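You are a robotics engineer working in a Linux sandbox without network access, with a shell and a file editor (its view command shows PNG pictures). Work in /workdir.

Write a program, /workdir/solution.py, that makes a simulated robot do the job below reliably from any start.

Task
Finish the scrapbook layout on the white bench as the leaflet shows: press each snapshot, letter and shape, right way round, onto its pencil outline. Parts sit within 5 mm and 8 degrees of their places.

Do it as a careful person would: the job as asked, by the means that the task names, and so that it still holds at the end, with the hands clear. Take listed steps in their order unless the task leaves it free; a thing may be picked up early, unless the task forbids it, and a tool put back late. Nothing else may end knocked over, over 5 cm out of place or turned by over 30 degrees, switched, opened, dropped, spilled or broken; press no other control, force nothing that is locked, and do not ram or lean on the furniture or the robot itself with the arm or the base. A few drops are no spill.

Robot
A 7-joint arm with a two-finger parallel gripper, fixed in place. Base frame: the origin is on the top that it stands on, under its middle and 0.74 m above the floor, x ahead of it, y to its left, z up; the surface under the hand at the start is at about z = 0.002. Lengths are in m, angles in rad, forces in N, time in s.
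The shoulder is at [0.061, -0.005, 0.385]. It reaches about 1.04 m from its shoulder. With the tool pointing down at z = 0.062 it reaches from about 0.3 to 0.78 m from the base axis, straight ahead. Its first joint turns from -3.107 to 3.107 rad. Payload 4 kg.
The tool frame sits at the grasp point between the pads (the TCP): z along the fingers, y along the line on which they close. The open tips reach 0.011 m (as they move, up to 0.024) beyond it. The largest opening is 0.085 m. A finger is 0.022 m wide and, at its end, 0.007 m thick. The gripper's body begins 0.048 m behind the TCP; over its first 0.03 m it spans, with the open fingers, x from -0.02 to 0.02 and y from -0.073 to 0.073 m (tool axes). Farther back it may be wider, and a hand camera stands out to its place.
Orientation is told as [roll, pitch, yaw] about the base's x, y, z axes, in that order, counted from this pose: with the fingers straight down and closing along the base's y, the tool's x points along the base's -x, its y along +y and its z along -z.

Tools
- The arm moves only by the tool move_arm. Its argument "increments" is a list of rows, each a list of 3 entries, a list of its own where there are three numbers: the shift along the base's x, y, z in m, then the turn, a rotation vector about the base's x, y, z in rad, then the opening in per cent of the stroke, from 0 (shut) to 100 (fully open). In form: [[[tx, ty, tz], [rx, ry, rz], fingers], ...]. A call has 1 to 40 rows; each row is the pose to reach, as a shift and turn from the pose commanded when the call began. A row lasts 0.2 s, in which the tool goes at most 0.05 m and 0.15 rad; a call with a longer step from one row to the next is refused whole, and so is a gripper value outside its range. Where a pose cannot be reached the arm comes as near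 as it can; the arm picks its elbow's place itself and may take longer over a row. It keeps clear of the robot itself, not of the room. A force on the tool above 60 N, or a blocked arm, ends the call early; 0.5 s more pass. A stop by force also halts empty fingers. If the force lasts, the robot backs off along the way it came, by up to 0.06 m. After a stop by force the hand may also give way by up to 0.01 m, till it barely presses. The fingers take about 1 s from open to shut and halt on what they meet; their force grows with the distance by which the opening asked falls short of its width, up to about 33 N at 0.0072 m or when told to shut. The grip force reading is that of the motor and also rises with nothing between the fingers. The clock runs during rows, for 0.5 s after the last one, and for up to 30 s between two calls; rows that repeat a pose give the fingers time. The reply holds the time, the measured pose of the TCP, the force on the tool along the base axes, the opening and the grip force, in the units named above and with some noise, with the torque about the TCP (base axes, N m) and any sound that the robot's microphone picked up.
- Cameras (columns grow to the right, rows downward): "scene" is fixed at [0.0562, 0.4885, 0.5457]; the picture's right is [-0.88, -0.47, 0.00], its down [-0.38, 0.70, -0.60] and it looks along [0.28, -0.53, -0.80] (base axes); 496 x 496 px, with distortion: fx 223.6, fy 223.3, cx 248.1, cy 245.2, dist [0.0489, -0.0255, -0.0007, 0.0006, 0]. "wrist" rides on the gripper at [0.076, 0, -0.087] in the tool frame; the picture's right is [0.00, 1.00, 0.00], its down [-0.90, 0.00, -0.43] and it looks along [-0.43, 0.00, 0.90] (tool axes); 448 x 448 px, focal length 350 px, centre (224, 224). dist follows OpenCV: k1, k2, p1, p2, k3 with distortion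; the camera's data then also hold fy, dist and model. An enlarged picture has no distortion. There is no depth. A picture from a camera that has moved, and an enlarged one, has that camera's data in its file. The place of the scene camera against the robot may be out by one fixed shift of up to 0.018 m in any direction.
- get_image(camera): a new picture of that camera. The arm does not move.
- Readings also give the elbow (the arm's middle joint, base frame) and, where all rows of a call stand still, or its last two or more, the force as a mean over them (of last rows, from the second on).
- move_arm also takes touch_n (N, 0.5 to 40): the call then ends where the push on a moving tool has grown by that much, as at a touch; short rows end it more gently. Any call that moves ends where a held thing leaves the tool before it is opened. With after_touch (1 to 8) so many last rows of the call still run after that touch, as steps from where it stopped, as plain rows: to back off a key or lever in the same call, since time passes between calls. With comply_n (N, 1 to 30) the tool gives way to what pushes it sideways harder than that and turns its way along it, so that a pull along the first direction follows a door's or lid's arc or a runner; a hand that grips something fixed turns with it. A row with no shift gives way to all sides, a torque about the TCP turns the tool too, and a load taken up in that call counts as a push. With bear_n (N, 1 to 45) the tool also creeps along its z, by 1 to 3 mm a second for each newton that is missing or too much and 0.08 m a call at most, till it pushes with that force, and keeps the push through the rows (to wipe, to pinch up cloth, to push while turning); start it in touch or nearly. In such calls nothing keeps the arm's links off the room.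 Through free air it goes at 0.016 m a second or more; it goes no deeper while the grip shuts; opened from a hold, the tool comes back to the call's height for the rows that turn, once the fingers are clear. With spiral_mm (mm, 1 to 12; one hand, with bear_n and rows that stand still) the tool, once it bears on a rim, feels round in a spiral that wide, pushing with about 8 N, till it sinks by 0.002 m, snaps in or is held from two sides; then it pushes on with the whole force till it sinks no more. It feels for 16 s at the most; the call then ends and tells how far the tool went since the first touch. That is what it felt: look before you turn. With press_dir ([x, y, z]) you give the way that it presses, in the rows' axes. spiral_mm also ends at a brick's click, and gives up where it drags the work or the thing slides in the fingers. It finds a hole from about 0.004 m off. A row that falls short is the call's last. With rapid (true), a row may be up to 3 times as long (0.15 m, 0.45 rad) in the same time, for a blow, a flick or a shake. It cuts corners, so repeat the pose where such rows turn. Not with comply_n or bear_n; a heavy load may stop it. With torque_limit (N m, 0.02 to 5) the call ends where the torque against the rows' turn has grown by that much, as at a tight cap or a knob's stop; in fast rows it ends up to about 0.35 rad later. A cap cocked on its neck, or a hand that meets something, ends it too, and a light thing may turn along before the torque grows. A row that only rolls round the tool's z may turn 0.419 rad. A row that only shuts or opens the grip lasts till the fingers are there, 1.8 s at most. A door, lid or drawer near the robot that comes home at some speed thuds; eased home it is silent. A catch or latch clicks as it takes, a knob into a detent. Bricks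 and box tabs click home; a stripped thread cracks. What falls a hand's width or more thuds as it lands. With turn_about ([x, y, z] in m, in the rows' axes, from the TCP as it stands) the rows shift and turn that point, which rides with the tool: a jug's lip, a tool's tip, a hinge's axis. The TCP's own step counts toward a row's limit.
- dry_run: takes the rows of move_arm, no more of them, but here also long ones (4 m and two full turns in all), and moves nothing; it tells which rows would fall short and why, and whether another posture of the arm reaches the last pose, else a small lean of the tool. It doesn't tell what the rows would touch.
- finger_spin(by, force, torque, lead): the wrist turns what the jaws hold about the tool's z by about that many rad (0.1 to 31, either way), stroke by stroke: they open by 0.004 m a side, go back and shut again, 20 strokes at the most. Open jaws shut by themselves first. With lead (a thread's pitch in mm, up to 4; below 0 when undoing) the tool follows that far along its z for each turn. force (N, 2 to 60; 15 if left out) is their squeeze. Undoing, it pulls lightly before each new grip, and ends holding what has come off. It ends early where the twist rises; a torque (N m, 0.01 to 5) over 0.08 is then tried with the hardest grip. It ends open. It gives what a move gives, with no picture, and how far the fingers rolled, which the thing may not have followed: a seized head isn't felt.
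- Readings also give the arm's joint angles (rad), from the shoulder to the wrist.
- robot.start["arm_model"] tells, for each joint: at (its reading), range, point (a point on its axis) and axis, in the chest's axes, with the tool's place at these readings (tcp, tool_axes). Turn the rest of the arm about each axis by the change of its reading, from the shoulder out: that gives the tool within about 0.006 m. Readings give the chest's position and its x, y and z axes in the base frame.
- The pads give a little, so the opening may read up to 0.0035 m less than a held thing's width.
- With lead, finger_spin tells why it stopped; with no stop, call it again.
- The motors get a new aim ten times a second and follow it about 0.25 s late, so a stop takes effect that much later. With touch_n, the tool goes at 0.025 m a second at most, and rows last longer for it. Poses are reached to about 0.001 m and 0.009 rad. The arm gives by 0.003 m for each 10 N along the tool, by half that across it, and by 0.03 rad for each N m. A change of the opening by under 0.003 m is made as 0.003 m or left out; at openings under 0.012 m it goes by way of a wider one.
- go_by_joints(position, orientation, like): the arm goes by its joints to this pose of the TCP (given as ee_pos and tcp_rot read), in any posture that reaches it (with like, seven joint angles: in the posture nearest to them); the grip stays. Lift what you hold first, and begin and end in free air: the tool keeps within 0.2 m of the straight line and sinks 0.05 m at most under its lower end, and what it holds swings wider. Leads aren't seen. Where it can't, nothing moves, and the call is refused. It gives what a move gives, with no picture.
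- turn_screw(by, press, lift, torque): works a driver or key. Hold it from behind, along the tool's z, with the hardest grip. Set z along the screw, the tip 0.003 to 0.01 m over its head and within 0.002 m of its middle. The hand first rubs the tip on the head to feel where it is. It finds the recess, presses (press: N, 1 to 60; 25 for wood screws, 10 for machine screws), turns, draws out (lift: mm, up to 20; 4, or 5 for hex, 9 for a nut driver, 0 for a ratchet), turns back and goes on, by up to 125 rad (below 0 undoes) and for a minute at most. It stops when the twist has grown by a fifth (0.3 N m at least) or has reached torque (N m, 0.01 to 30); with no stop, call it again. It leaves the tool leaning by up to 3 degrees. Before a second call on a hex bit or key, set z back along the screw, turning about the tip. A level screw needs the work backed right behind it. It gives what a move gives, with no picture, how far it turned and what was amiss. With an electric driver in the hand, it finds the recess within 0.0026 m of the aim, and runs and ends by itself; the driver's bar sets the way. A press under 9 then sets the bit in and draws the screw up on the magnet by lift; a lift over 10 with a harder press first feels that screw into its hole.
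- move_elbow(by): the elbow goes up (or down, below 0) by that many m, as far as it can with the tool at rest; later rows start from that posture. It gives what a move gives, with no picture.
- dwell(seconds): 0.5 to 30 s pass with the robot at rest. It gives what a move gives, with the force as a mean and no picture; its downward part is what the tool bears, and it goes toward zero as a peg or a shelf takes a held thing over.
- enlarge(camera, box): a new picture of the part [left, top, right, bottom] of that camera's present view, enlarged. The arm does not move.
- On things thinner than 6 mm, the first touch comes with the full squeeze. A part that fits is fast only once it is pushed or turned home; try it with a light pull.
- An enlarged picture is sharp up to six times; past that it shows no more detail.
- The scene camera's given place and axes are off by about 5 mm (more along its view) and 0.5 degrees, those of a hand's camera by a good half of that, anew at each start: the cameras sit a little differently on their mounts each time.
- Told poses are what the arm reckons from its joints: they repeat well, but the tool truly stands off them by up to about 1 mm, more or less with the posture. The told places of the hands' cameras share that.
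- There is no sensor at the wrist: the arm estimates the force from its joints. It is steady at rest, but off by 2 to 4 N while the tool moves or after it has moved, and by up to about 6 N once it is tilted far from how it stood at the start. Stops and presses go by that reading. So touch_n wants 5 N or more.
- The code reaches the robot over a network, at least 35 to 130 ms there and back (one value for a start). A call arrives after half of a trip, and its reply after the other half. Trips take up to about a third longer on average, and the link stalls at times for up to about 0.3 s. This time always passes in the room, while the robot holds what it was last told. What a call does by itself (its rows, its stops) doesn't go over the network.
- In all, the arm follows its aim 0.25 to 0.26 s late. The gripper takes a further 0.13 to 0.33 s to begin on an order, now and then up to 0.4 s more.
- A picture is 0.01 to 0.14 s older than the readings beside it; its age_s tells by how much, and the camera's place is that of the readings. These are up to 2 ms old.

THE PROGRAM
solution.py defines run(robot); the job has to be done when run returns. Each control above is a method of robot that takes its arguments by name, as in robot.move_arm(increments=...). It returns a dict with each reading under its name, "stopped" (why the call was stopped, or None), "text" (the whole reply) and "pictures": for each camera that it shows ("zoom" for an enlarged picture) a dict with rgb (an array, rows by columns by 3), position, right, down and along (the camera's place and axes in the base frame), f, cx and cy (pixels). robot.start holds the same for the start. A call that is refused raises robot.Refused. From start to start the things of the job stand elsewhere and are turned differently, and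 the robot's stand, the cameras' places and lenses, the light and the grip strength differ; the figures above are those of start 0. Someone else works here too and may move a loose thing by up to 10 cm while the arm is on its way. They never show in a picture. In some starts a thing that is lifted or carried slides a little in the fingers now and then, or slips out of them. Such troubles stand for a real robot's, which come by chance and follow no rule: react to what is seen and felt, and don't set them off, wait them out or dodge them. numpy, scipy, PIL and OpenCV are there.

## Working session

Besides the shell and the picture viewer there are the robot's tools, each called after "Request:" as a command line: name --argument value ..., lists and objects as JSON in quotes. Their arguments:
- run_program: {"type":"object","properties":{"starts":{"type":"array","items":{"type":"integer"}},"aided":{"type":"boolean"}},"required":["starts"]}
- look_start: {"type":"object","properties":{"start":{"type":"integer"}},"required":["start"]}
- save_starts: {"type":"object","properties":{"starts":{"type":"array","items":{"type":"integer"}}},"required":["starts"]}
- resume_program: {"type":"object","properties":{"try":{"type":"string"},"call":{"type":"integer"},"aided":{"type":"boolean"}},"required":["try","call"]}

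Start 0 reads:
t: 0.0
ee_pos: [0.4087, 0.2094, 0.285]
tcp_rot: [0.0, -0.002, 0.002]
ft_force: [0.0, 0.0, 0.0]
torque: [0.0, 0.0, 0.0]
gripper_width: 0.0853
grasp_force: 0.0
joint angles: [0.208, 0.41, -0.45, 1.813, 0.213, 0.967, 2.396]
elbow: [0.2229, 0.028, 0.7721]
chest position: [0.0, -0.0, 0.3847]
chest axes: [[1.0, 0.0004, 0.0], [-0.0004, 1.0, 0.0], [0.0, 0.0, 1.0]]
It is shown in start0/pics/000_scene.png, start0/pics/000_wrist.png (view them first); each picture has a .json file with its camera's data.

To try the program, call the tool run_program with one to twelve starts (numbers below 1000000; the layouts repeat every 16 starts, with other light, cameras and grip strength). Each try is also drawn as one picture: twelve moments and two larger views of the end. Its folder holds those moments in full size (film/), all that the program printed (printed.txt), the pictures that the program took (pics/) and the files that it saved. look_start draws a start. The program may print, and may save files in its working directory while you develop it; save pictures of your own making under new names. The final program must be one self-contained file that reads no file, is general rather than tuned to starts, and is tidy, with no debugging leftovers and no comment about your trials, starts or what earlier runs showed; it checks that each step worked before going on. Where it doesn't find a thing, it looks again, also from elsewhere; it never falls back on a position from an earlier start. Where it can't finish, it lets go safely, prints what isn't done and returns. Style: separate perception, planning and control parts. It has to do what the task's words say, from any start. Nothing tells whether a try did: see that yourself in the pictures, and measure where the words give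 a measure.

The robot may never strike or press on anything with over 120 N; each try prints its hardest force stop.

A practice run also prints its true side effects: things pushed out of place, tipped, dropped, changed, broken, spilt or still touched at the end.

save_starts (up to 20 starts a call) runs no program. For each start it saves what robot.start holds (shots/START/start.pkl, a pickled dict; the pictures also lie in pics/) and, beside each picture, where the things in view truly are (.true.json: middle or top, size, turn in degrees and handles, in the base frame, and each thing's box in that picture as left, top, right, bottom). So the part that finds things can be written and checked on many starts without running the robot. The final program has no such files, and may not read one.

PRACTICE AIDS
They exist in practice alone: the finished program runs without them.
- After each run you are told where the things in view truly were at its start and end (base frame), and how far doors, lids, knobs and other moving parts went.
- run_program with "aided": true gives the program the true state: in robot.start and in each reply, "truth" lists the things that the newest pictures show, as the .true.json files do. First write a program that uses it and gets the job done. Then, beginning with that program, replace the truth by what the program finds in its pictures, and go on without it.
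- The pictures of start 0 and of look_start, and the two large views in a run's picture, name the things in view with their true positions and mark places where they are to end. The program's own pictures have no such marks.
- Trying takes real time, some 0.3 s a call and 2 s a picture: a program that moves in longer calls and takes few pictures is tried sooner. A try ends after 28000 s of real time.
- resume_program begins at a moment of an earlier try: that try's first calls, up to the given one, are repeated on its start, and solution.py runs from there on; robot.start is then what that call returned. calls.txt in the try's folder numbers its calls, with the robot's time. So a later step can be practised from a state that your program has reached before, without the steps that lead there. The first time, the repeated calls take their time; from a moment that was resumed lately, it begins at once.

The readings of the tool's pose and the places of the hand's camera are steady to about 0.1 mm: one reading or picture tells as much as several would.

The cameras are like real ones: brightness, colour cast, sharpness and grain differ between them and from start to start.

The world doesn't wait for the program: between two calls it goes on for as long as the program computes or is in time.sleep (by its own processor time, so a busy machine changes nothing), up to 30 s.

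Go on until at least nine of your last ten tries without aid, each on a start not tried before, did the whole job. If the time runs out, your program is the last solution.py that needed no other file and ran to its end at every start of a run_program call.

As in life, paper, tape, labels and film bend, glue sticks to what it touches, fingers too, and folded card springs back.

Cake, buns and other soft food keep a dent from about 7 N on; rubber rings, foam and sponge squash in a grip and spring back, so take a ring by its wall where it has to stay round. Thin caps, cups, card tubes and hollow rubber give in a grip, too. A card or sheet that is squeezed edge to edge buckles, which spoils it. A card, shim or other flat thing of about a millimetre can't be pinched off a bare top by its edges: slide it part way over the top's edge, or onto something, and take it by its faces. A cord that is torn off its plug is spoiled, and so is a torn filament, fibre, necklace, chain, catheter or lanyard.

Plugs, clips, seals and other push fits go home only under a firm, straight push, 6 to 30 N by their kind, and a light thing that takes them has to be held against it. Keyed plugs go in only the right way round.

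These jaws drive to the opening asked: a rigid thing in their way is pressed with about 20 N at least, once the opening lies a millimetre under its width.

```bash
cd /workdir && ls -laR . | head -50 && cat start0/pics/*.json; nproc; free -g; python3 -c "import cv2, scipy, numpy; print(cv2.__version__, scipy.__version__, numpy.__version__)"
```

```text
.:
total 16
drwxr-xr-x  4 agent agent 4096 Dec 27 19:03 .
drwxr-xr-x 22 root  root  4096 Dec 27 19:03 ..
drwxr-xr-x  2 agent agent 4096 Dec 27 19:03 pics
drwxr-xr-x  3 agent agent 4096 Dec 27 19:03 start0

./pics:
total 8
drwxr-xr-x 2 agent agent 4096 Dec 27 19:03 .
drwxr-xr-x 4 agent agent 4096 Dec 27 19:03 ..

./start0:
total 12
drwxr-xr-x 3 agent agent 4096 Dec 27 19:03 .
drwxr-xr-x 4 agent agent 4096 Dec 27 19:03 ..
drwxr-xr-x 2 agent agent 4096 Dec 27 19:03 pics

./start0/pics:
total 760
drwxr-xr-x 2 agent agent   4096 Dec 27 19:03 .
drwxr-xr-x 3 agent agent   4096 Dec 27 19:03 ..
-rw-r--r-- 1 agent agent    276 Jan  1  1970 000_scene.json
-rw-r--r-- 1 agent agent 394473 Jan  1  1970 000_scene.png
-rw-r--r-- 1 agent agent    197 Jan  1  1970 000_wrist.json
-rw-r--r-- 1 agent agent 361153 Jan  1  1970 000_wrist.png
{"position": [0.0562, 0.4885, 0.5457], "right": [-0.882, -0.4713, 0.0], "down": [-0.3759, 0.7034, -0.6032], "along": [0.2843, -0.532, -0.7976], "f": 223.6, "cx": 248.1, "cy": 245.2, "fy": 223.3, "dist": [0.0489, -0.0255, -0.0007, 0.0006, 0], "model": "radial", "age_s": 0.078}{"position": [0.3322, 0.2078, 0.3712], "right": [-0.0028, 1.0, -0.0021], "down": [0.9021, 0.0034, 0.4314], "along": [0.4314, -0.0008, -0.9021], "f": 350.1, "cx": 224.0, "cy": 224.0, "age_s": 0.042}2
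               total        used        free      shared  buff/cache   available
Mem:               3           0           3           0           0           3
Swap:              0           0           0
4.12.0 1.16.1 2.3.5
```

View /workdir/start0/pics/000_scene.png

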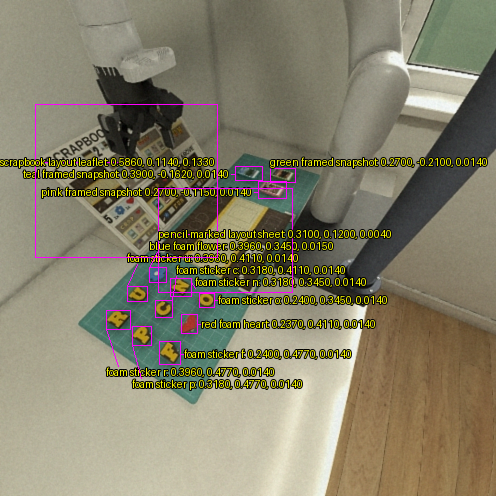

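View /workdir/start0/pics/000_wrist.png

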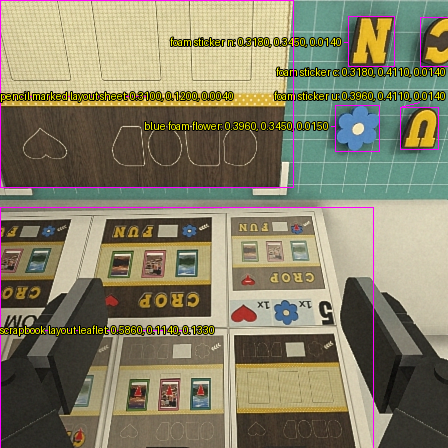

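Request:
save_starts --starts '[0,1,2,3,4,5,6,7,8,9,10,11,12,13,14,15]'

```text
shots/0: start.pkl, pics/000_scene.true.json, pics/000_wrist.true.json
shots/1: start.pkl, pics/000_scene.true.json, pics/000_wrist.true.json
shots/2: start.pkl, pics/000_scene.true.json, pics/000_wrist.true.json
shots/3: start.pkl, pics/000_scene.true.json, pics/000_wrist.true.json
shots/4: start.pkl, pics/000_scene.true.json, pics/000_wrist.true.json
shots/5: start.pkl, pics/000_scene.true.json, pics/000_wrist.true.json
shots/6: start.pkl, pics/000_scene.true.json, pics/000_wrist.true.json
shots/7: start.pkl, pics/000_scene.true.json, pics/000_wrist.true.json
shots/8: start.pkl, pics/000_scene.true.json, pics/000_wrist.true.json
shots/9: start.pkl, pics/000_scene.true.json, pics/000_wrist.true.json
shots/10: start.pkl, pics/000_scene.true.json, pics/000_wrist.true.json
shots/11: start.pkl, pics/000_scene.true.json, pics/000_wrist.true.json
shots/12: start.pkl, pics/000_scene.true.json, pics/000_wrist.true.json
shots/13: start.pkl, pics/000_scene.true.json, pics/000_wrist.true.json
shots/14: start.pkl, pics/000_scene.true.json, pics/000_wrist.true.json
shots/15: start.pkl, pics/000_scene.true.json, pics/000_wrist.true.json
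```

```bash
cd /workdir && ls shots/0/pics; cat shots/0/pics/000_scene.true.json; echo; python3 -c "
import pickle
d=pickle.load(open('shots/0/start.pkl','rb'))
for k,v in d.items():
    if k=='pictures':
        for c,p in v.items(): print(c,{a:(b if a!='rgb' else b.shape) for a,b in p.items()})
    else: print(k,':',v)
"
```

```text
000_scene.json
000_scene.png
000_scene.true.json
000_wrist.json
000_wrist.png
000_wrist.true.json
{"time_s": 0.0, "things": [{"name": "foam sticker c", "centre": [0.318, 0.411, 0.014], "size": [0.033, 0.04, 0.007], "yaw": -90.0, "tilt": 0, "foot_top_z": [0.011, 0.018], "box": [155, 300, 172, 317]}, {"name": "foam sticker r", "centre": [0.396, 0.477, 0.014], "size": [0.033, 0.04, 0.007], "yaw": -90.0, "tilt": 0, "foot_top_z": [0.011, 0.018], "box": [106, 310, 130, 329]}, {"name": "foam sticker o", "centre": [0.24, 0.345, 0.014], "size": [0.033, 0.04, 0.007], "yaw": -90.0, "tilt": 0, "foot_top_z": [0.011, 0.018], "box": [199, 293, 214, 307]}, {"name": "foam sticker p", "centre": [0.318, 0.477, 0.014], "size": [0.031, 0.04, 0.007], "yaw": -90.0, "tilt": 0, "foot_top_z": [0.011, 0.018], "box": [132, 326, 151, 345]}, {"name": "foam sticker f", "centre": [0.24, 0.477, 0.014], "size": [0.029, 0.04, 0.007], "yaw": -90.0, "tilt": 0, "foot_top_z": [0.011, 0.018], "box": [159, 341, 180, 364]}, {"name": "foam sticker u", "centre": [0.396, 0.411, 0.014], "size": [0.033, 0.04, 0.007], "yaw": -90.0, "tilt": 0, "foot_top_z": [0.011, 0.018], "box": [127, 286, 147, 301]}, {"name": "foam sticker n", "centre": [0.318, 0.345, 0.014], "size": [0.033, 0.04, 0.007], "yaw": -90.0, "tilt": 0, "foot_top_z": [0.011, 0.018], "box": [170, 278, 191, 296]}, {"name": "teal framed snapshot", "centre": [0.39, -0.162, 0.014], "size": [0.056, 0.082, 0.006], "yaw": -90.0, "tilt":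 0, "foot_top_z": [0.011, 0.017], "box": [235, 166, 262, 180]}, {"name": "pink framed snapshot", "centre": [0.27, -0.115, 0.014], "size": [0.056, 0.082, 0.006], "yaw": -90.0, "tilt": 0, "foot_top_z": [0.011, 0.017], "box": [258, 181, 286, 198]}, {"name": "green framed snapshot", "centre": [0.27, -0.21, 0.014], "size": [0.056, 0.082, 0.006], "yaw": -90.0, "tilt": 0, "foot_top_z": [0.011, 0.017], "box": [270, 168, 295, 182]}, {"name": "red foam heart", "centre": [0.237, 0.411, 0.014], "size": [0.044, 0.031, 0.006], "yaw": -90.0, "tilt": 0, "foot_top_z": [0.011, 0.018], "box": [181, 314, 197, 333]}, {"name": "blue foam flower", "centre": [0.396, 0.345, 0.015], "size": [0.04, 0.044, 0.008], "yaw": -90.0, "tilt": 0, "foot_top_z": [0.011, 0.019], "box": [149, 267, 166, 282]}, {"name": "scrapbook layout leaflet", "centre": [0.586, 0.114, 0.133], "size": [0.42, 0.193, 0.265], "yaw": -89.0, "tilt": 0, "foot_top_z": [0.0, 0.265], "box": [35, 104, 217, 257]}, {"name": "pencil marked layout sheet", "centre": [0.31, 0.12, 0.004], "size": [0.305, 0.305, 0.001], "yaw": -90.0, "tilt": 0, "foot_top_z": [0.003, 0.004], "box": [158, 188, 292, 292]}]}
stopped : None
text : t: 0.0
ee_pos: [0.4087, 0.2094, 0.285]
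tcp_rot: [0.0, -0.002, 0.002]
ft_force: [0.0, 0.0, 0.0]
torque: [0.0, 0.0, 0.0]
gripper_width: 0.0853
grasp_force: 0.0
joint angles: [0.208, 0.41, -0.45, 1.813, 0.213, 0.967, 2.396]
elbow: [0.2229, 0.028, 0.7721]
chest position: [0.0, -0.0, 0.3847]
chest axes: [[1.0, 0.0004, 0.0], [-0.0004, 1.0, 0.0], [0.0, 0.0, 1.0]]
t : 0.0
ee_pos : [0.4087, 0.2094, 0.285]
tcp_rot : [0.0, -0.002, 0.002]
ft_force : [0.0, 0.0, 0.0]
torque : [0.0, 0.0, 0.0]
gripper_width : 0.0853
grasp_force : 0.0
joint angles : [0.208, 0.41, -0.45, 1.813, 0.213, 0.967, 2.396]
elbow : [0.2229, 0.028, 0.7721]
chest position : [0.0, -0.0, 0.3847]
chest axes : [[1.0, 0.0004, 0.0], [-0.0004, 1.0, 0.0], [0.0, 0.0, 1.0]]
scene {'position': array([0.0562, 0.4885, 0.5457]), 'right': array([-0.882 , -0.4713,  0.    ]), 'down': array([-0.3759,  0.7034, -0.6032]), 'along': array([ 0.2843, -0.532 , -0.7976]), 'f': 223.6, 'cx': 248.1, 'cy': 245.2, 'fy': 223.3, 'dist': array([ 0.0489, -0.0255, -0.0007,  0.0006,  0.    ]), 'model': 'radial', 'age_s': 0.078, 'rgb': (496, 496, 3)}
wrist {'position': array([0.3322, 0.2078, 0.3712]), 'right': array([-0.0028,  1.    , -0.0021]), 'down': array([0.9021, 0.0034, 0.4314]), 'along': array([ 4.314e-01, -8.000e-04, -9.021e-01]), 'f': 350.1, 'cx': 224.0, 'cy': 224.0, 'age_s': 0.042, 'rgb': (448, 448, 3)}
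arm_model : {'at': [0.20787, 0.40963, -0.44995, 1.81287, 0.21328, 0.96621, 2.39616], 'range': [[-3.05433, 3.05433], [-2.19911, 2.19911], [-3.05433, 3.05433], [0.03491, 2.53073], [-3.05433, 3.05433], [-2.04204, 2.04204], [-3.05433, 3.05433]], 'point': [[0.06, 0.0, -0.1283], [0.0611, -0.0053, 0.0], [0.1444, 0.0058, 0.193], [0.2227, 0.0282, 0.3871], [0.3449, 0.1498, 0.2698], [0.4088, 0.2091, 0.2096], [0.4088, 0.2092, 0.0422]], 'axis': [[0.0, 0.0, 1.0], [-0.2064, 0.9785, 0.0], [-0.3896, -0.0822, -0.9173], [-0.5762, 0.7987, 0.1732], [-0.6041, -0.559, 0.568], [-0.6797, 0.7335, -0.001], [-0.001, 0.0004, 1.0]], 'slides': [False, False, False, False, False, False, False], 'tcp': [0.409, 0.2091, -0.0999], 'tool_axes': [[-1.0, -0.002, -0.001], [-0.002, 1.0, -0.0004], [0.001, -0.0004, -1.0]]}
```

```bash
cd /workdir && mkdir -p v && python3 -c "
import pickle,cv2,numpy as np
for g in range(4):
    rows=[]
    for cam in ['scene','wrist']:
        ims=[]
        for s in range(4*g,4*g+4):
            d=pickle.load(open(f'shots/{s}/start.pkl','rb'))
            ims.append(cv2.resize(d['pictures'][cam]['rgb'][:,:,::-1],(496,496)))
        rows.append(np.hstack(ims))
    cv2.imwrite(f'v/m{g}.png',np.vstack(rows))
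"
```

```text
(no output)
```

View /workdir/v/m0.png

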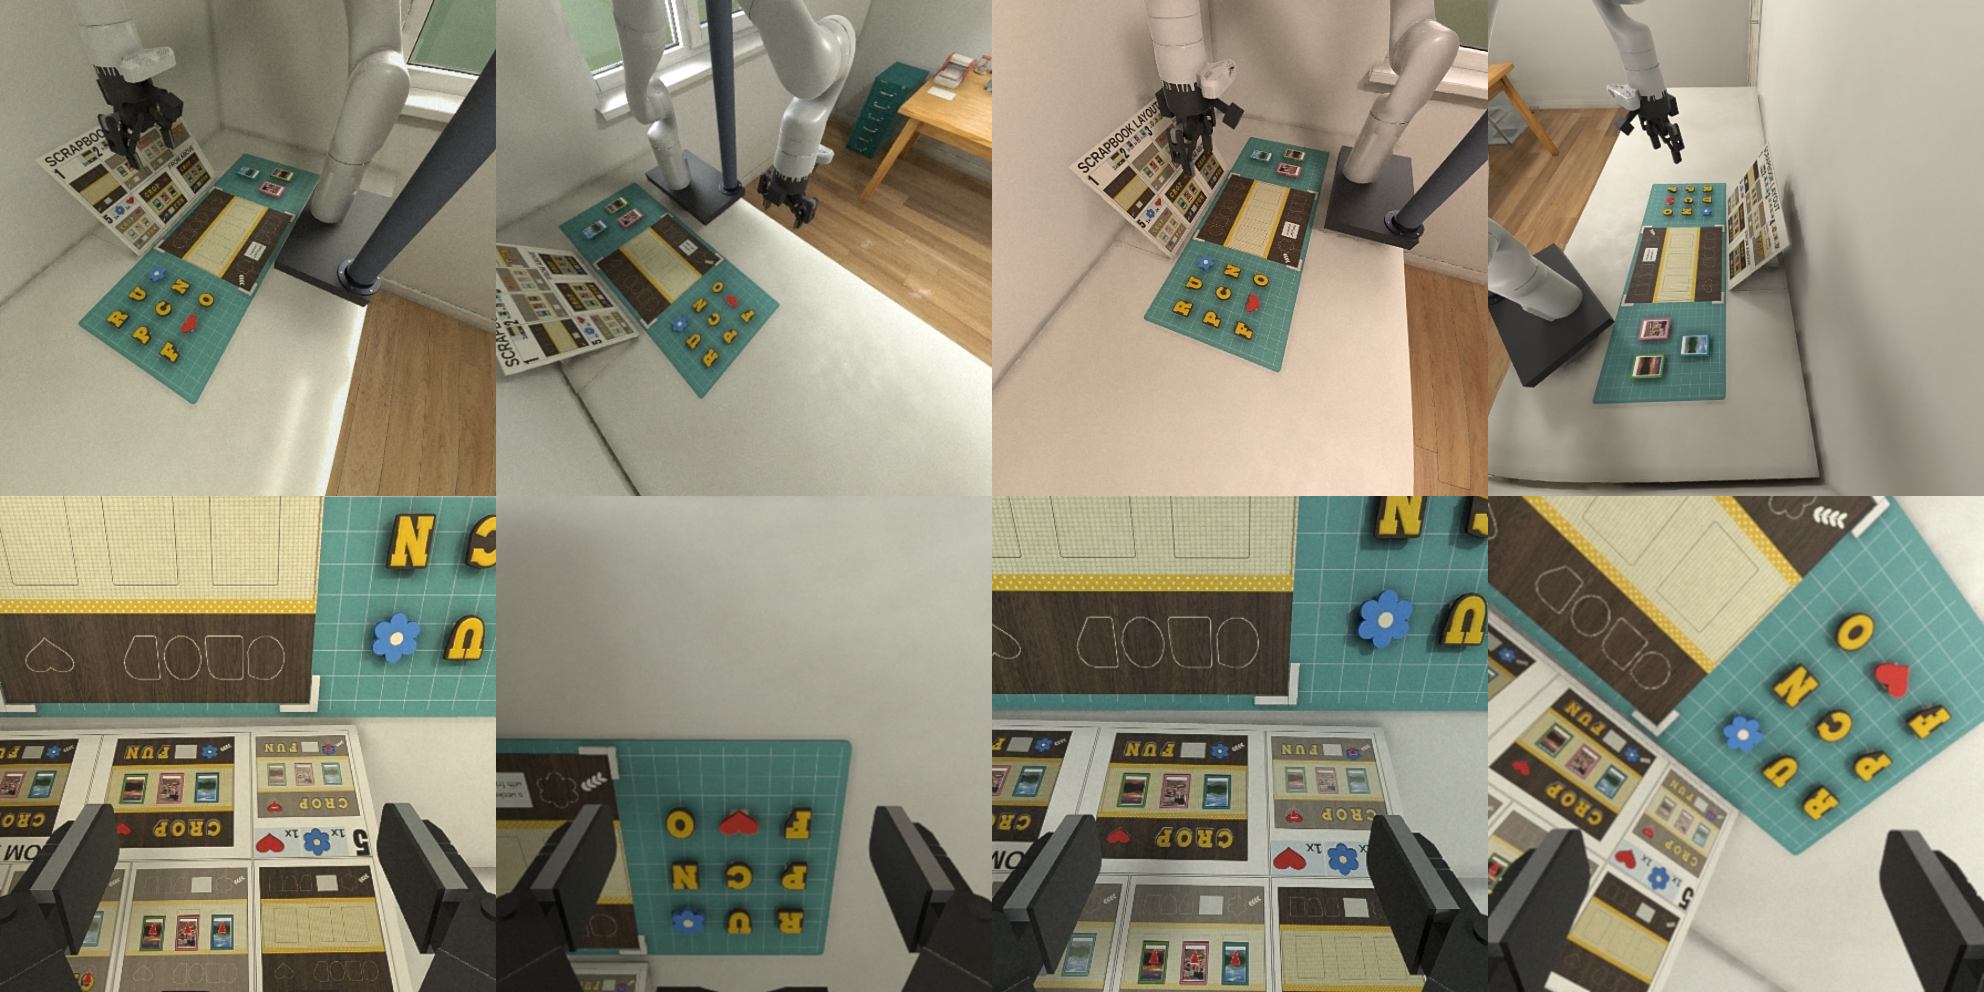

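View /workdir/v/m1.png

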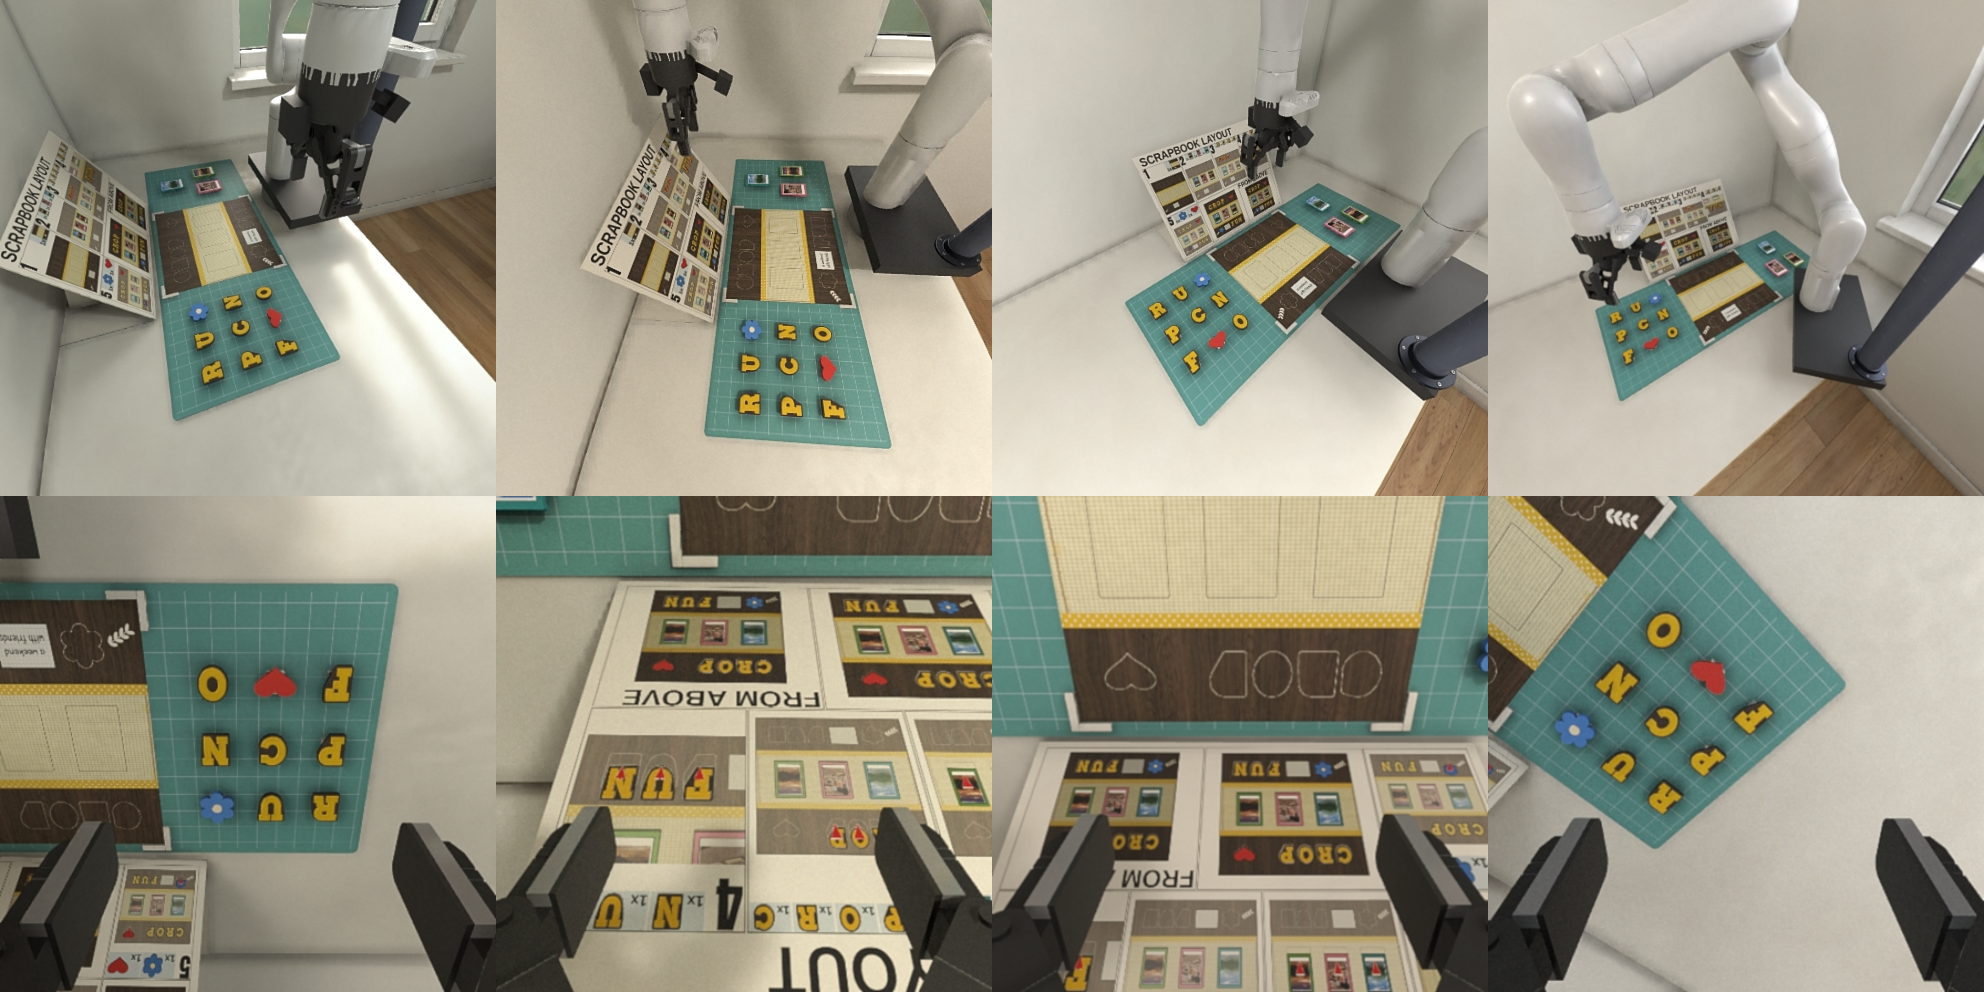

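View /workdir/v/m2.png

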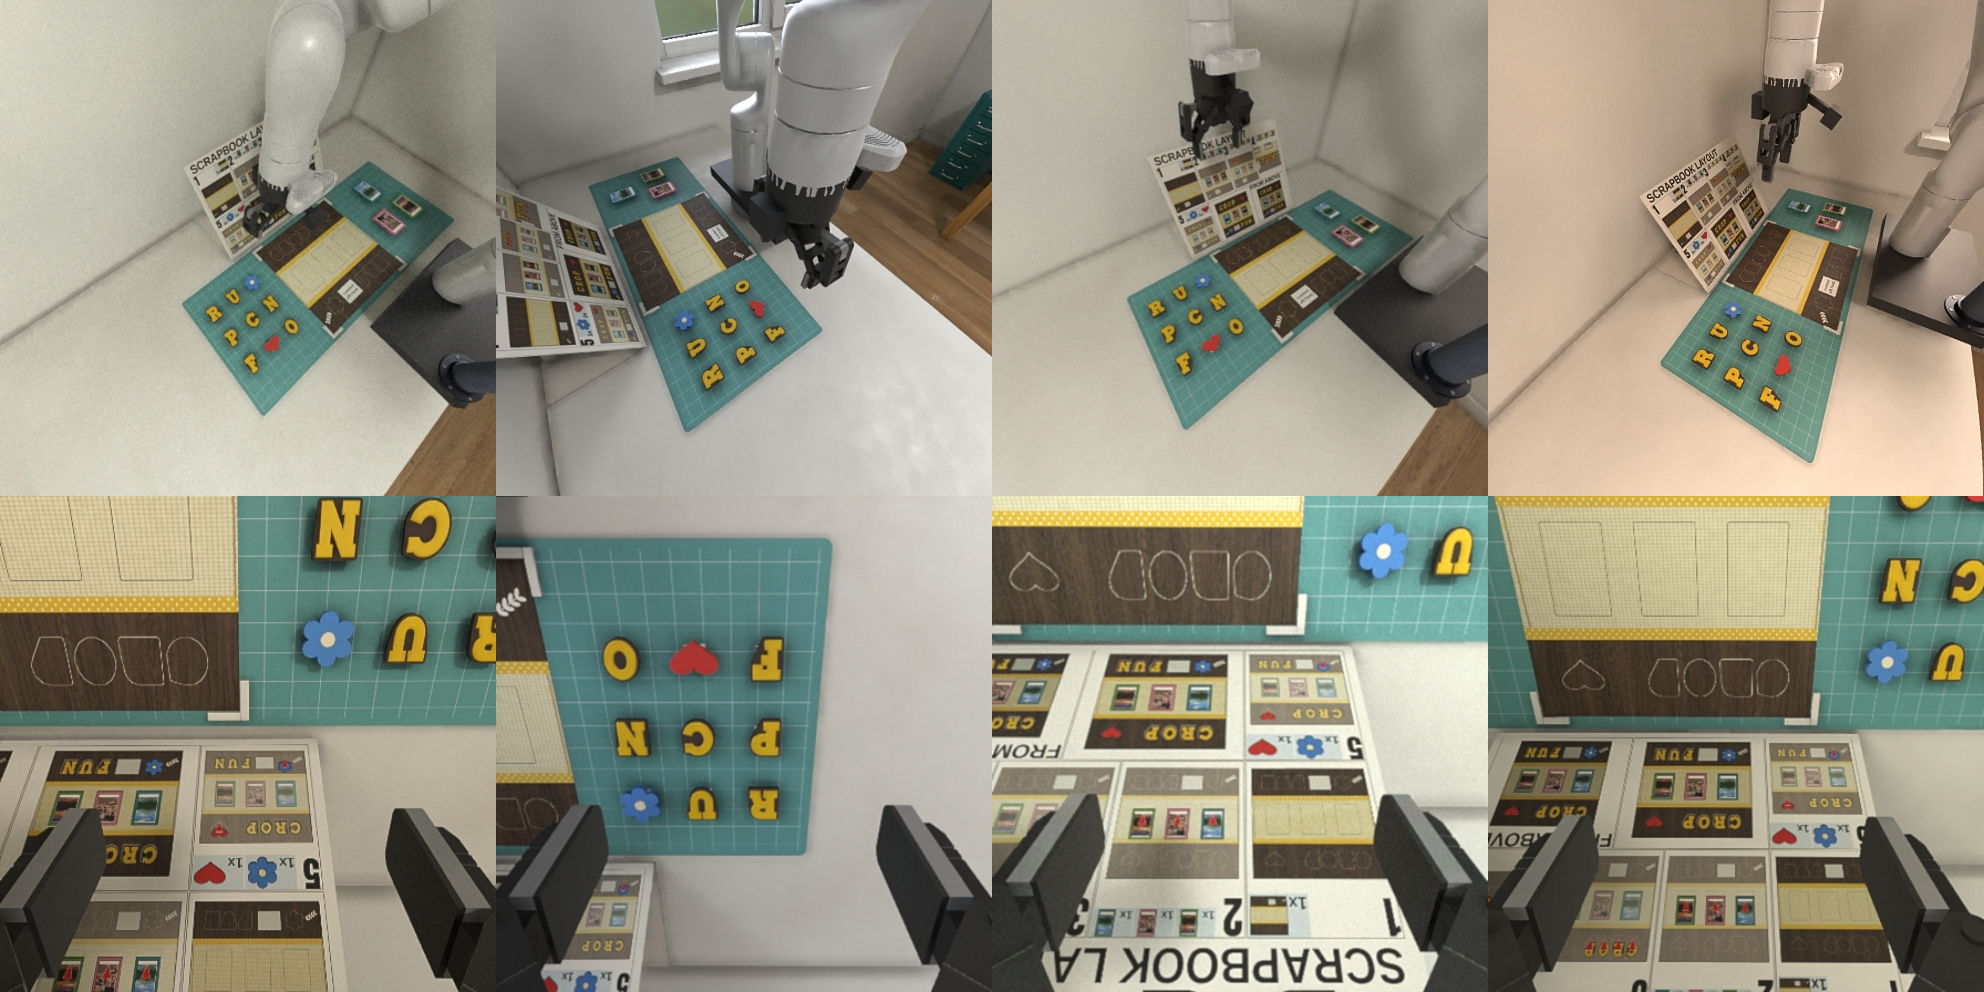

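View /workdir/v/m3.png

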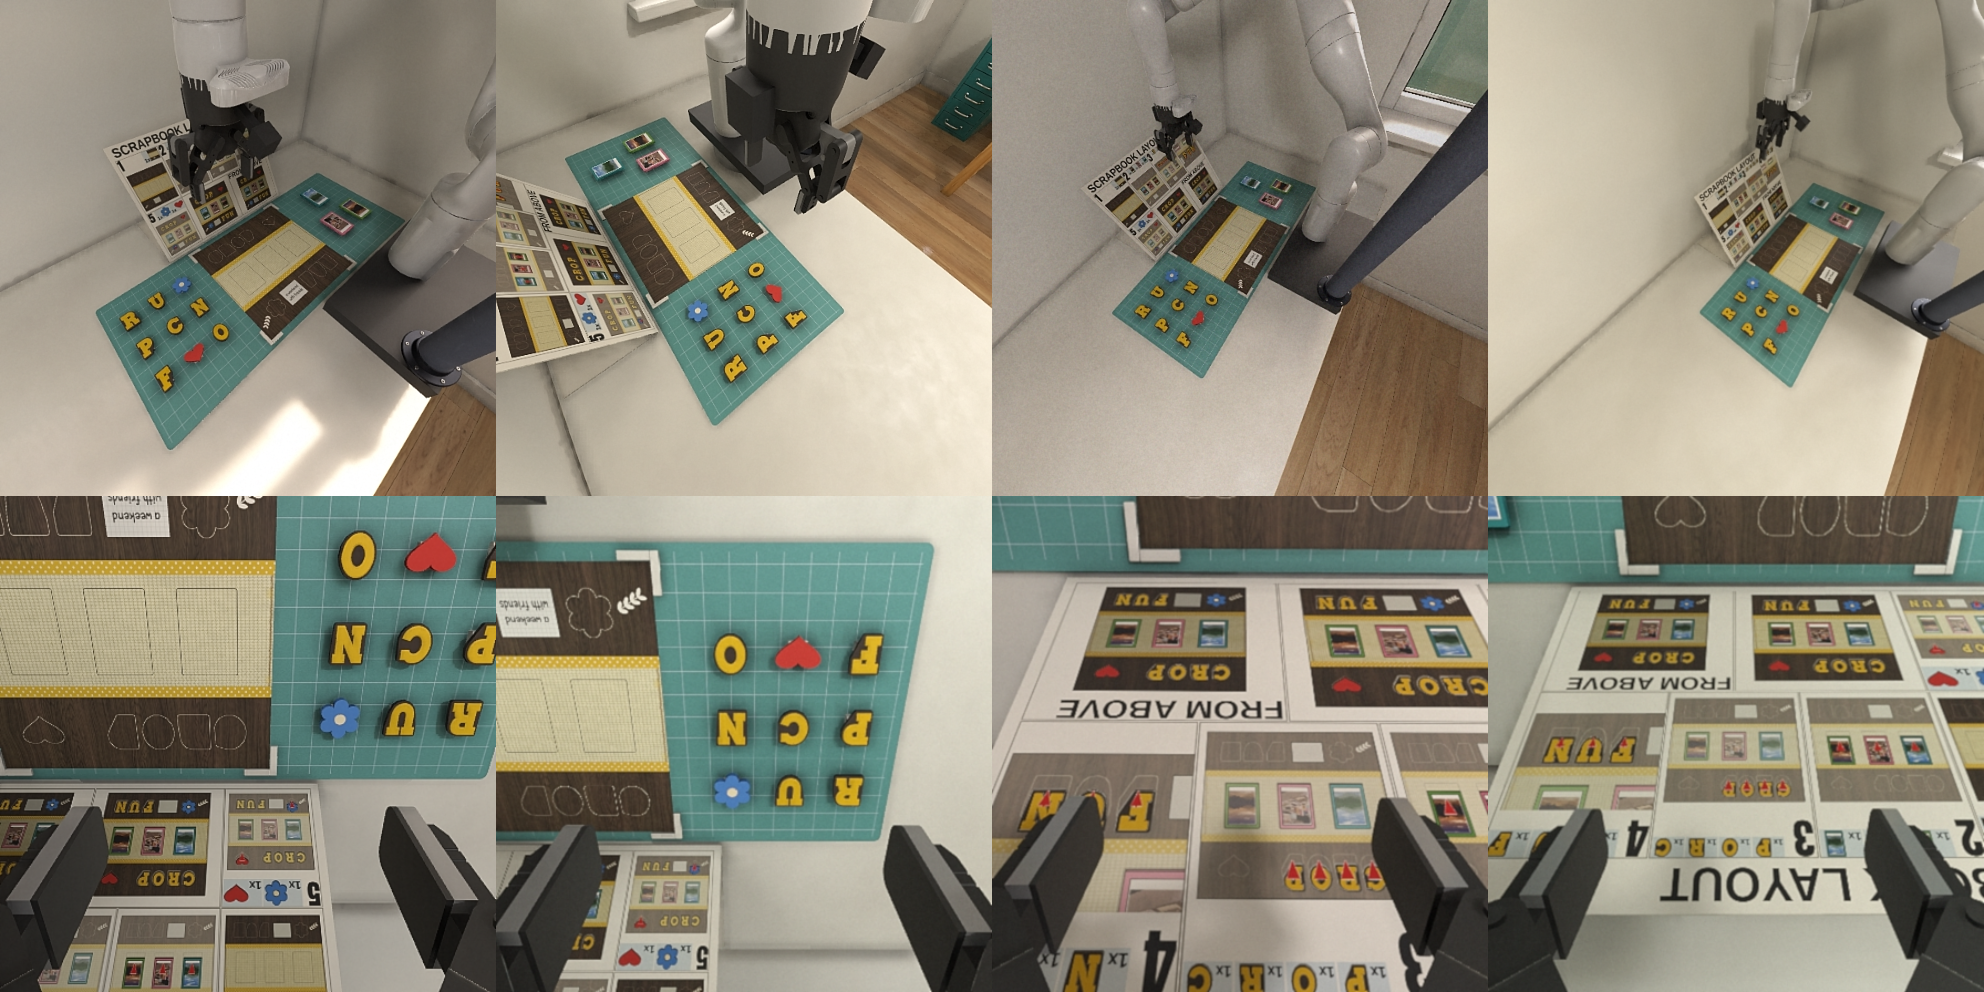

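```bash
cd /workdir && python3 -c "
import pickle,json,numpy as np
for s in range(16):
    d=pickle.load(open(f'shots/{s}/start.pkl','rb'))
    T={t['name']:t for t in json.load(open(f'shots/{s}/pics/000_scene.true.json'))['things']}
    sh=T['pencil marked layout sheet']
    print(s,'ee',d['ee_pos'],d['tcp_rot'],'q',d['joint angles'],'chest',d['chest position'],d['chest axes'][0], 'f',d['pictures']['wrist']['f'])
    print('   sheet',sh['centre'],sh['yaw'],'leaf',T['scrapbook layout leaflet']['centre'],T['scrapbook layout leaflet']['yaw'])
    a=np.radians(sh['yaw']);R=np.array([[np.cos(a),np.sin(a)],[-np.sin(a),np.cos(a)]])
    print('   ',' '.join(f\"{n.split()[-1] if 'snap' not in n else n[:4]}:{np.round(1000*R@(np.array(t['centre'][:2])-sh['centre'][:2])).astype(int).tolist()},{t['yaw']-sh['yaw']:.0f}\".replace(' ','') for n,t in T.items()))
"
```

```text
0 ee [0.4087, 0.2094, 0.285] [0.0, -0.002, 0.002] q [0.208, 0.41, -0.45, 1.813, 0.213, 0.967, 2.396] chest [0.0, -0.0, 0.3847] [1.0, 0.0004, 0.0] f 350.1
   sheet [0.31, 0.12, 0.004] -90.0 leaf [0.586, 0.114, 0.133] -89.0
    c:[-291,8],0 r:[-357,86],0 o:[-225,-70],0 p:[-357,8],0 f:[-357,-70],0 u:[-291,86],0 n:[-225,8],0 teal:[282,80],0 pink:[235,-40],0 gree:[330,-40],0 heart:[-291,-73],0 flower:[-225,86],0 leaflet:[6,276],1 sheet:[0,0],0Traceback (most recent call last):
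  File "<string>", line 6, in <module>
    sh=T['pencil marked layout sheet']
       ~^^^^^^^^^^^^^^^^^^^^^^^^^^^^^^
KeyError: 'pencil marked layout sheet'
```

Request:
look_start --start 3

```text
t: 0.0
ee_pos: [0.4945, 0.0277, 0.3352]
tcp_rot: [0.0, 0.0, 0.0]
ft_force: [0.0, 0.0, 0.0]
torque: [0.0, 0.0, 0.0]
gripper_width: 0.0851
grasp_force: 0.2
joint angles: [-0.648, 0.648, -1.187, 1.616, 0.62, 1.304, 2.503]
elbow: [0.253, -0.1581, 0.724]
chest position: [0.0001, 0.0001, 0.3848]
chest axes: [[1.0, 0.0, 0.0], [0.0, 1.0, 0.0], [0.0, 0.0, 1.0]]
pictures: runs/002_start3/pics/000_scene.png, runs/002_start3/pics/000_wrist.png
```

```bash
cd /workdir && python3 -c "
import pickle,json,numpy as np
for s in range(16):
    d=pickle.load(open(f'shots/{s}/start.pkl','rb'))
    T={t['name']:t for c in ['scene','wrist'] for t in json.load(open(f'shots/{s}/pics/000_{c}.true.json'))['things']}
    print(s,'ee',d['ee_pos'],d['tcp_rot'],'q',d['joint angles'],'chest',d['chest position'], 'f',d['pictures']['wrist']['f'], d['pictures']['wrist'].get('dist'), d['pictures']['scene']['position'])
    sh=T.get('pencil marked layout sheet')
    if sh is None: print(list(T)); continue
    lf=T.get('scrapbook layout leaflet',{})
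    print('   sheet',sh['centre'],sh['yaw'],'leaf',lf.get('centre'),lf.get('yaw'))
    a=np.radians(sh['yaw']);R=np.array([[np.cos(a),np.sin(a)],[-np.sin(a),np.cos(a)]])
    print('   ',' '.join(f\"{n.split()[-1] if 'snap' not in n else n[:4]}:{np.round(1000*R@(np.array(t['centre'][:2])-sh['centre'][:2])).astype(int).tolist()},{t['yaw']-sh['yaw']:.0f}\".replace(' ','') for n,t in T.items()))
"
```

```text
0 ee [0.4087, 0.2094, 0.285] [0.0, -0.002, 0.002] q [0.208, 0.41, -0.45, 1.813, 0.213, 0.967, 2.396] chest [0.0, -0.0, 0.3847] f 350.1 None [0.0562 0.4885 0.5457]
   sheet [0.31, 0.12, 0.004] -90.0 leaf [0.586, 0.114, 0.133] -89.0
    c:[-291,8],0 r:[-357,86],0 o:[-225,-70],0 p:[-357,8],0 f:[-357,-70],0 u:[-291,86],0 n:[-225,8],0 teal:[282,80],0 pink:[235,-40],0 gree:[330,-40],0 heart:[-291,-73],0 flower:[-225,86],0 leaflet:[6,276],1 sheet:[0,0],0
1 ee [0.0511, 0.4652, 0.2769] [0.0, 0.0, -0.002] q [1.482, 0.504, -0.157, 1.637, 0.091, 1.009, 1.473] chest [-0.0001, -0.0, 0.3846] f 350.1 None [0.3915 0.6423 0.7046]
['foam sticker c', 'foam sticker r', 'foam sticker o', 'foam sticker p', 'foam sticker f', 'foam sticker u', 'foam sticker n', 'teal framed snapshot', 'pink framed snapshot', 'green framed snapshot', 'red foam heart', 'blue foam flower']
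2 ee [0.4312, 0.278, 0.2502] [-0.002, 0.002, 0.002] q [0.426, 0.559, -0.323, 1.674, 0.208, 0.946, 2.318] chest [0.0, -0.0002, 0.3848] f 350.1 None [0.2239 0.6386 0.545 ]
   sheet [0.31, 0.17, 0.004] -90.0 leaf [0.585, 0.201, 0.133] -91.0
    c:[-291,8],0 r:[-357,86],0 o:[-225,-70],0 p:[-357,8],0 f:[-357,-70],0 u:[-291,86],0 n:[-225,8],0 teal:[282,80],0 pink:[235,-40],0 gree:[330,-40],0 heart:[-291,-73],0 flower:[-225,86],0 leaflet:[-31,275],-1 sheet:[0,0],0
3 ee [0.4945, 0.0277, 0.3352] [0.0, 0.0, 0.0] q [-0.648, 0.648, -1.187, 1.616, 0.62, 1.304, 2.503] chest [0.0001, 0.0001, 0.3848] f 350.1 None [ 0.2287 -0.4917  0.705 ]
   sheet [0.375, -0.064, 0.004] -135.0 leaf [0.63, -0.187, 0.133] -134.0
    c:[-291,8],0 r:[-357,86],0 o:[-225,-71],0 p:[-357,8],0 f:[-357,-70],0 u:[-291,86],0 n:[-226,8],0 teal:[282,80],0 pink:[235,-40],0 gree:[330,-40],0 heart:[-291,-74],0 flower:[-226,86],0 leaflet:[-93,267],1 sheet:[0,0],0
4 ee [0.1991, 0.385, 0.3288] [0.0, 0.0, 0.0] q [1.161, 0.319, -0.079, 1.735, 0.028, 1.087, 1.894] chest [-0.0001, -0.0001, 0.3849] f 350.1 None [0.3955 0.6364 0.5468]
   sheet [0.31, 0.12, 0.004] -90.0 leaf None None
    c:[-291,8],0 r:[-357,86],0 o:[-225,-70],0 p:[-357,8],0 f:[-357,-70],0 u:[-291,86],0 n:[-225,8],0 teal:[282,80],0 pink:[235,-40],0 gree:[330,-40],0 heart:[-291,-73],0 flower:[-225,86],0 sheet:[0,0],0
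5 ee [0.543, 0.0195, 0.2707] [0.0, 0.0, 0.0] q [-0.532, 0.771, -1.012, 1.562, 0.688, 1.199, 2.529] chest [-0.0001, -0.0002, 0.3847] f 350.1 None [0.4007 0.4881 0.5449]
   sheet [0.31, 0.12, 0.004] -90.0 leaf [0.58, 0.122, 0.133] -91.0
    c:[-291,8],0 r:[-357,86],0 o:[-225,-70],0 p:[-357,8],0 f:[-357,-70],0 u:[-291,86],0 n:[-225,8],0 teal:[282,80],0 pink:[235,-40],0 gree:[330,-40],0 heart:[-291,-73],0 flower:[-225,86],0 leaflet:[-2,270],-1 sheet:[0,0],0
6 ee [0.404, 0.1196, 0.2573] [0.0, -0.002, 0.0] q [-0.236, 0.44, -0.761, 1.981, 0.394, 0.871, 2.403] chest [-0.0001, -0.0002, 0.3848] f 350.1 None [0.0608 0.4906 0.5468]
   sheet [0.31, 0.12, 0.004] -90.0 leaf [0.58, 0.135, 0.133] -90.0
    c:[-291,8],0 r:[-357,86],0 o:[-225,-70],0 p:[-357,8],0 f:[-357,-70],0 u:[-291,86],0 n:[-225,8],0 teal:[282,80],0 pink:[235,-40],0 gree:[330,-40],0 heart:[-291,-73],0 flower:[-225,86],0 leaflet:[-15,270],0 sheet:[0,0],0
7 ee [0.4969, 0.2203, 0.3385] [0.0, -0.002, -0.002] q [0.089, 0.56, -0.625, 1.431, 0.335, 1.257, 2.396] chest [-0.0002, -0.0, 0.3848] f 350.1 None [0.2231 0.4839 0.7088]
['foam sticker c', 'foam sticker r', 'foam sticker o', 'foam sticker p', 'foam sticker f', 'foam sticker u', 'foam sticker n', 'teal framed snapshot', 'pink framed snapshot', 'green framed snapshot', 'red foam heart', 'blue foam flower']
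8 ee [0.4087, 0.2804, 0.2556] [0.0, 0.0, 0.0] q [0.557, 0.499, -0.169, 1.73, 0.101, 0.922, 2.375] chest [0.0001, 0.0001, 0.3849] f 350.1 None [0.2276 0.4935 0.7037]
   sheet [0.31, 0.12, 0.004] -90.0 leaf [0.587, 0.136, 0.133] -90.0
    c:[-291,8],0 r:[-357,86],0 o:[-225,-70],0 p:[-357,8],0 f:[-357,-70],0 u:[-291,86],0 n:[-225,8],0 teal:[282,80],0 pink:[235,-40],0 gree:[330,-40],0 heart:[-291,-73],0 flower:[-225,86],0 leaflet:[-16,277],0 sheet:[0,0],0
9 ee [0.2328, 0.3565, 0.278] [0.0, 0.0, 0.001] q [0.997, 0.365, -0.157, 1.866, 0.07, 0.916, 1.957] chest [0.0002, -0.0, 0.3849] f 350.1 None [0.3928 0.489  0.5458]
   sheet [0.31, 0.02, 0.004] -90.0 leaf None None
    c:[-291,8],0 r:[-357,86],0 o:[-225,-70],0 p:[-357,8],0 f:[-357,-70],0 u:[-291,86],0 n:[-225,8],0 teal:[282,80],0 pink:[235,-40],0 gree:[330,-40],0 heart:[-291,-73],0 flower:[-225,86],0 sheet:[0,0],0
10 ee [0.4736, 0.2663, 0.3186] [0.0, 0.0, 0.0] q [0.33, 0.539, -0.384, 1.464, 0.209, 1.178, 2.396] chest [0.0001, -0.0001, 0.3847] f 350.1 None [0.0615 0.4915 0.5467]
   sheet [0.31, 0.17, 0.004] -90.0 leaf [0.579, 0.17, 0.133] -90.0
    c:[-291,8],0 r:[-357,86],0 o:[-225,-70],0 p:[-357,8],0 f:[-357,-70],0 u:[-291,86],0 n:[-225,8],0 teal:[282,80],0 pink:[235,-40],0 gree:[330,-40],0 heart:[-291,-73],0 flower:[-225,86],0 leaflet:[0,269],0 sheet:[0,0],0
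11 ee [0.3807, 0.186, 0.3306] [0.0, 0.0, 0.0] q [0.079, 0.283, -0.559, 1.836, 0.169, 1.072, 2.44] chest [-0.0001, -0.0, 0.3846] f 350.1 None [0.2273 0.6365 0.5478]
   sheet [0.31, 0.12, 0.004] -90.0 leaf [0.579, 0.12, 0.133] -90.0
    c:[-291,8],0 r:[-357,86],0 o:[-225,-70],0 p:[-357,8],0 f:[-357,-70],0 u:[-291,86],0 n:[-225,8],0 teal:[282,80],0 pink:[235,-40],0 gree:[330,-40],0 heart:[-291,-73],0 flower:[-225,86],0 leaflet:[0,269],0 sheet:[0,0],0
12 ee [0.318, 0.2949, 0.3141] [0.002, 0.0, 0.0] q [0.77, 0.302, -0.101, 1.819, 0.035, 1.023, 2.257] chest [-0.0, -0.0, 0.3849] f 350.1 None [0.0601 0.4909 0.5462]
   sheet [0.31, 0.17, 0.004] -90.0 leaf [0.579, 0.17, 0.133] -90.0
    c:[-291,8],0 r:[-357,86],0 o:[-225,-70],0 p:[-357,8],0 f:[-357,-70],0 u:[-291,86],0 n:[-225,8],0 teal:[282,80],0 pink:[235,-40],0 gree:[330,-40],0 heart:[-291,-73],0 flower:[-225,86],0 sheet:[0,0],0 leaflet:[0,269],0
13 ee [0.2348, 0.3574, 0.3148] [0.0, 0.0, 0.0] q [1.035, 0.314, -0.101, 1.798, 0.037, 1.031, 1.991] chest [0.0002, 0.0, 0.3847] f 350.1 None [0.3939 0.4917 0.5439]
   sheet [0.31, 0.12, 0.004] -90.0 leaf None None
    c:[-291,8],0 r:[-357,86],0 o:[-225,-70],0 p:[-357,8],0 f:[-357,-70],0 u:[-291,86],0 n:[-225,8],0 teal:[282,80],0 pink:[235,-40],0 gree:[330,-40],0 heart:[-291,-73],0 flower:[-225,86],0 sheet:[0,0],0
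14 ee [0.5416, 0.0418, 0.2399] [0.0, 0.0, 0.0] q [-0.471, 0.806, -0.976, 1.604, 0.721, 1.129, 2.456] chest [0.0001, -0.0001, 0.3847] f 350.1 None [0.0559 0.4902 0.7046]
   sheet [0.31, 0.12, 0.004] -90.0 leaf [0.579, 0.12, 0.133] -90.0
    c:[-291,8],0 r:[-357,86],0 o:[-225,-70],0 p:[-357,8],0 f:[-357,-70],0 u:[-291,86],0 n:[-225,8],0 teal:[282,80],0 pink:[235,-40],0 gree:[330,-40],0 heart:[-291,-73],0 flower:[-225,86],0 leaflet:[0,269],0 sheet:[0,0],0
15 ee [0.5393, 0.071, 0.3256] [0.0, -0.004, 0.0] q [-0.415, 0.684, -0.998, 1.47, 0.585, 1.302, 2.51] chest [0.0, 0.0, 0.3846] f 350.1 None [0.2279 0.6398 0.7056]
   sheet [0.31, 0.12, 0.004] -90.0 leaf [0.579, 0.12, 0.133] -90.0
    c:[-291,8],0 r:[-357,86],0 o:[-225,-70],0 p:[-357,8],0 f:[-357,-70],0 u:[-291,86],0 n:[-225,8],0 teal:[282,80],0 pink:[235,-40],0 gree:[330,-40],0 heart:[-291,-73],0 flower:[-225,86],0 leaflet:[0,269],0 sheet:[0,0],0
```

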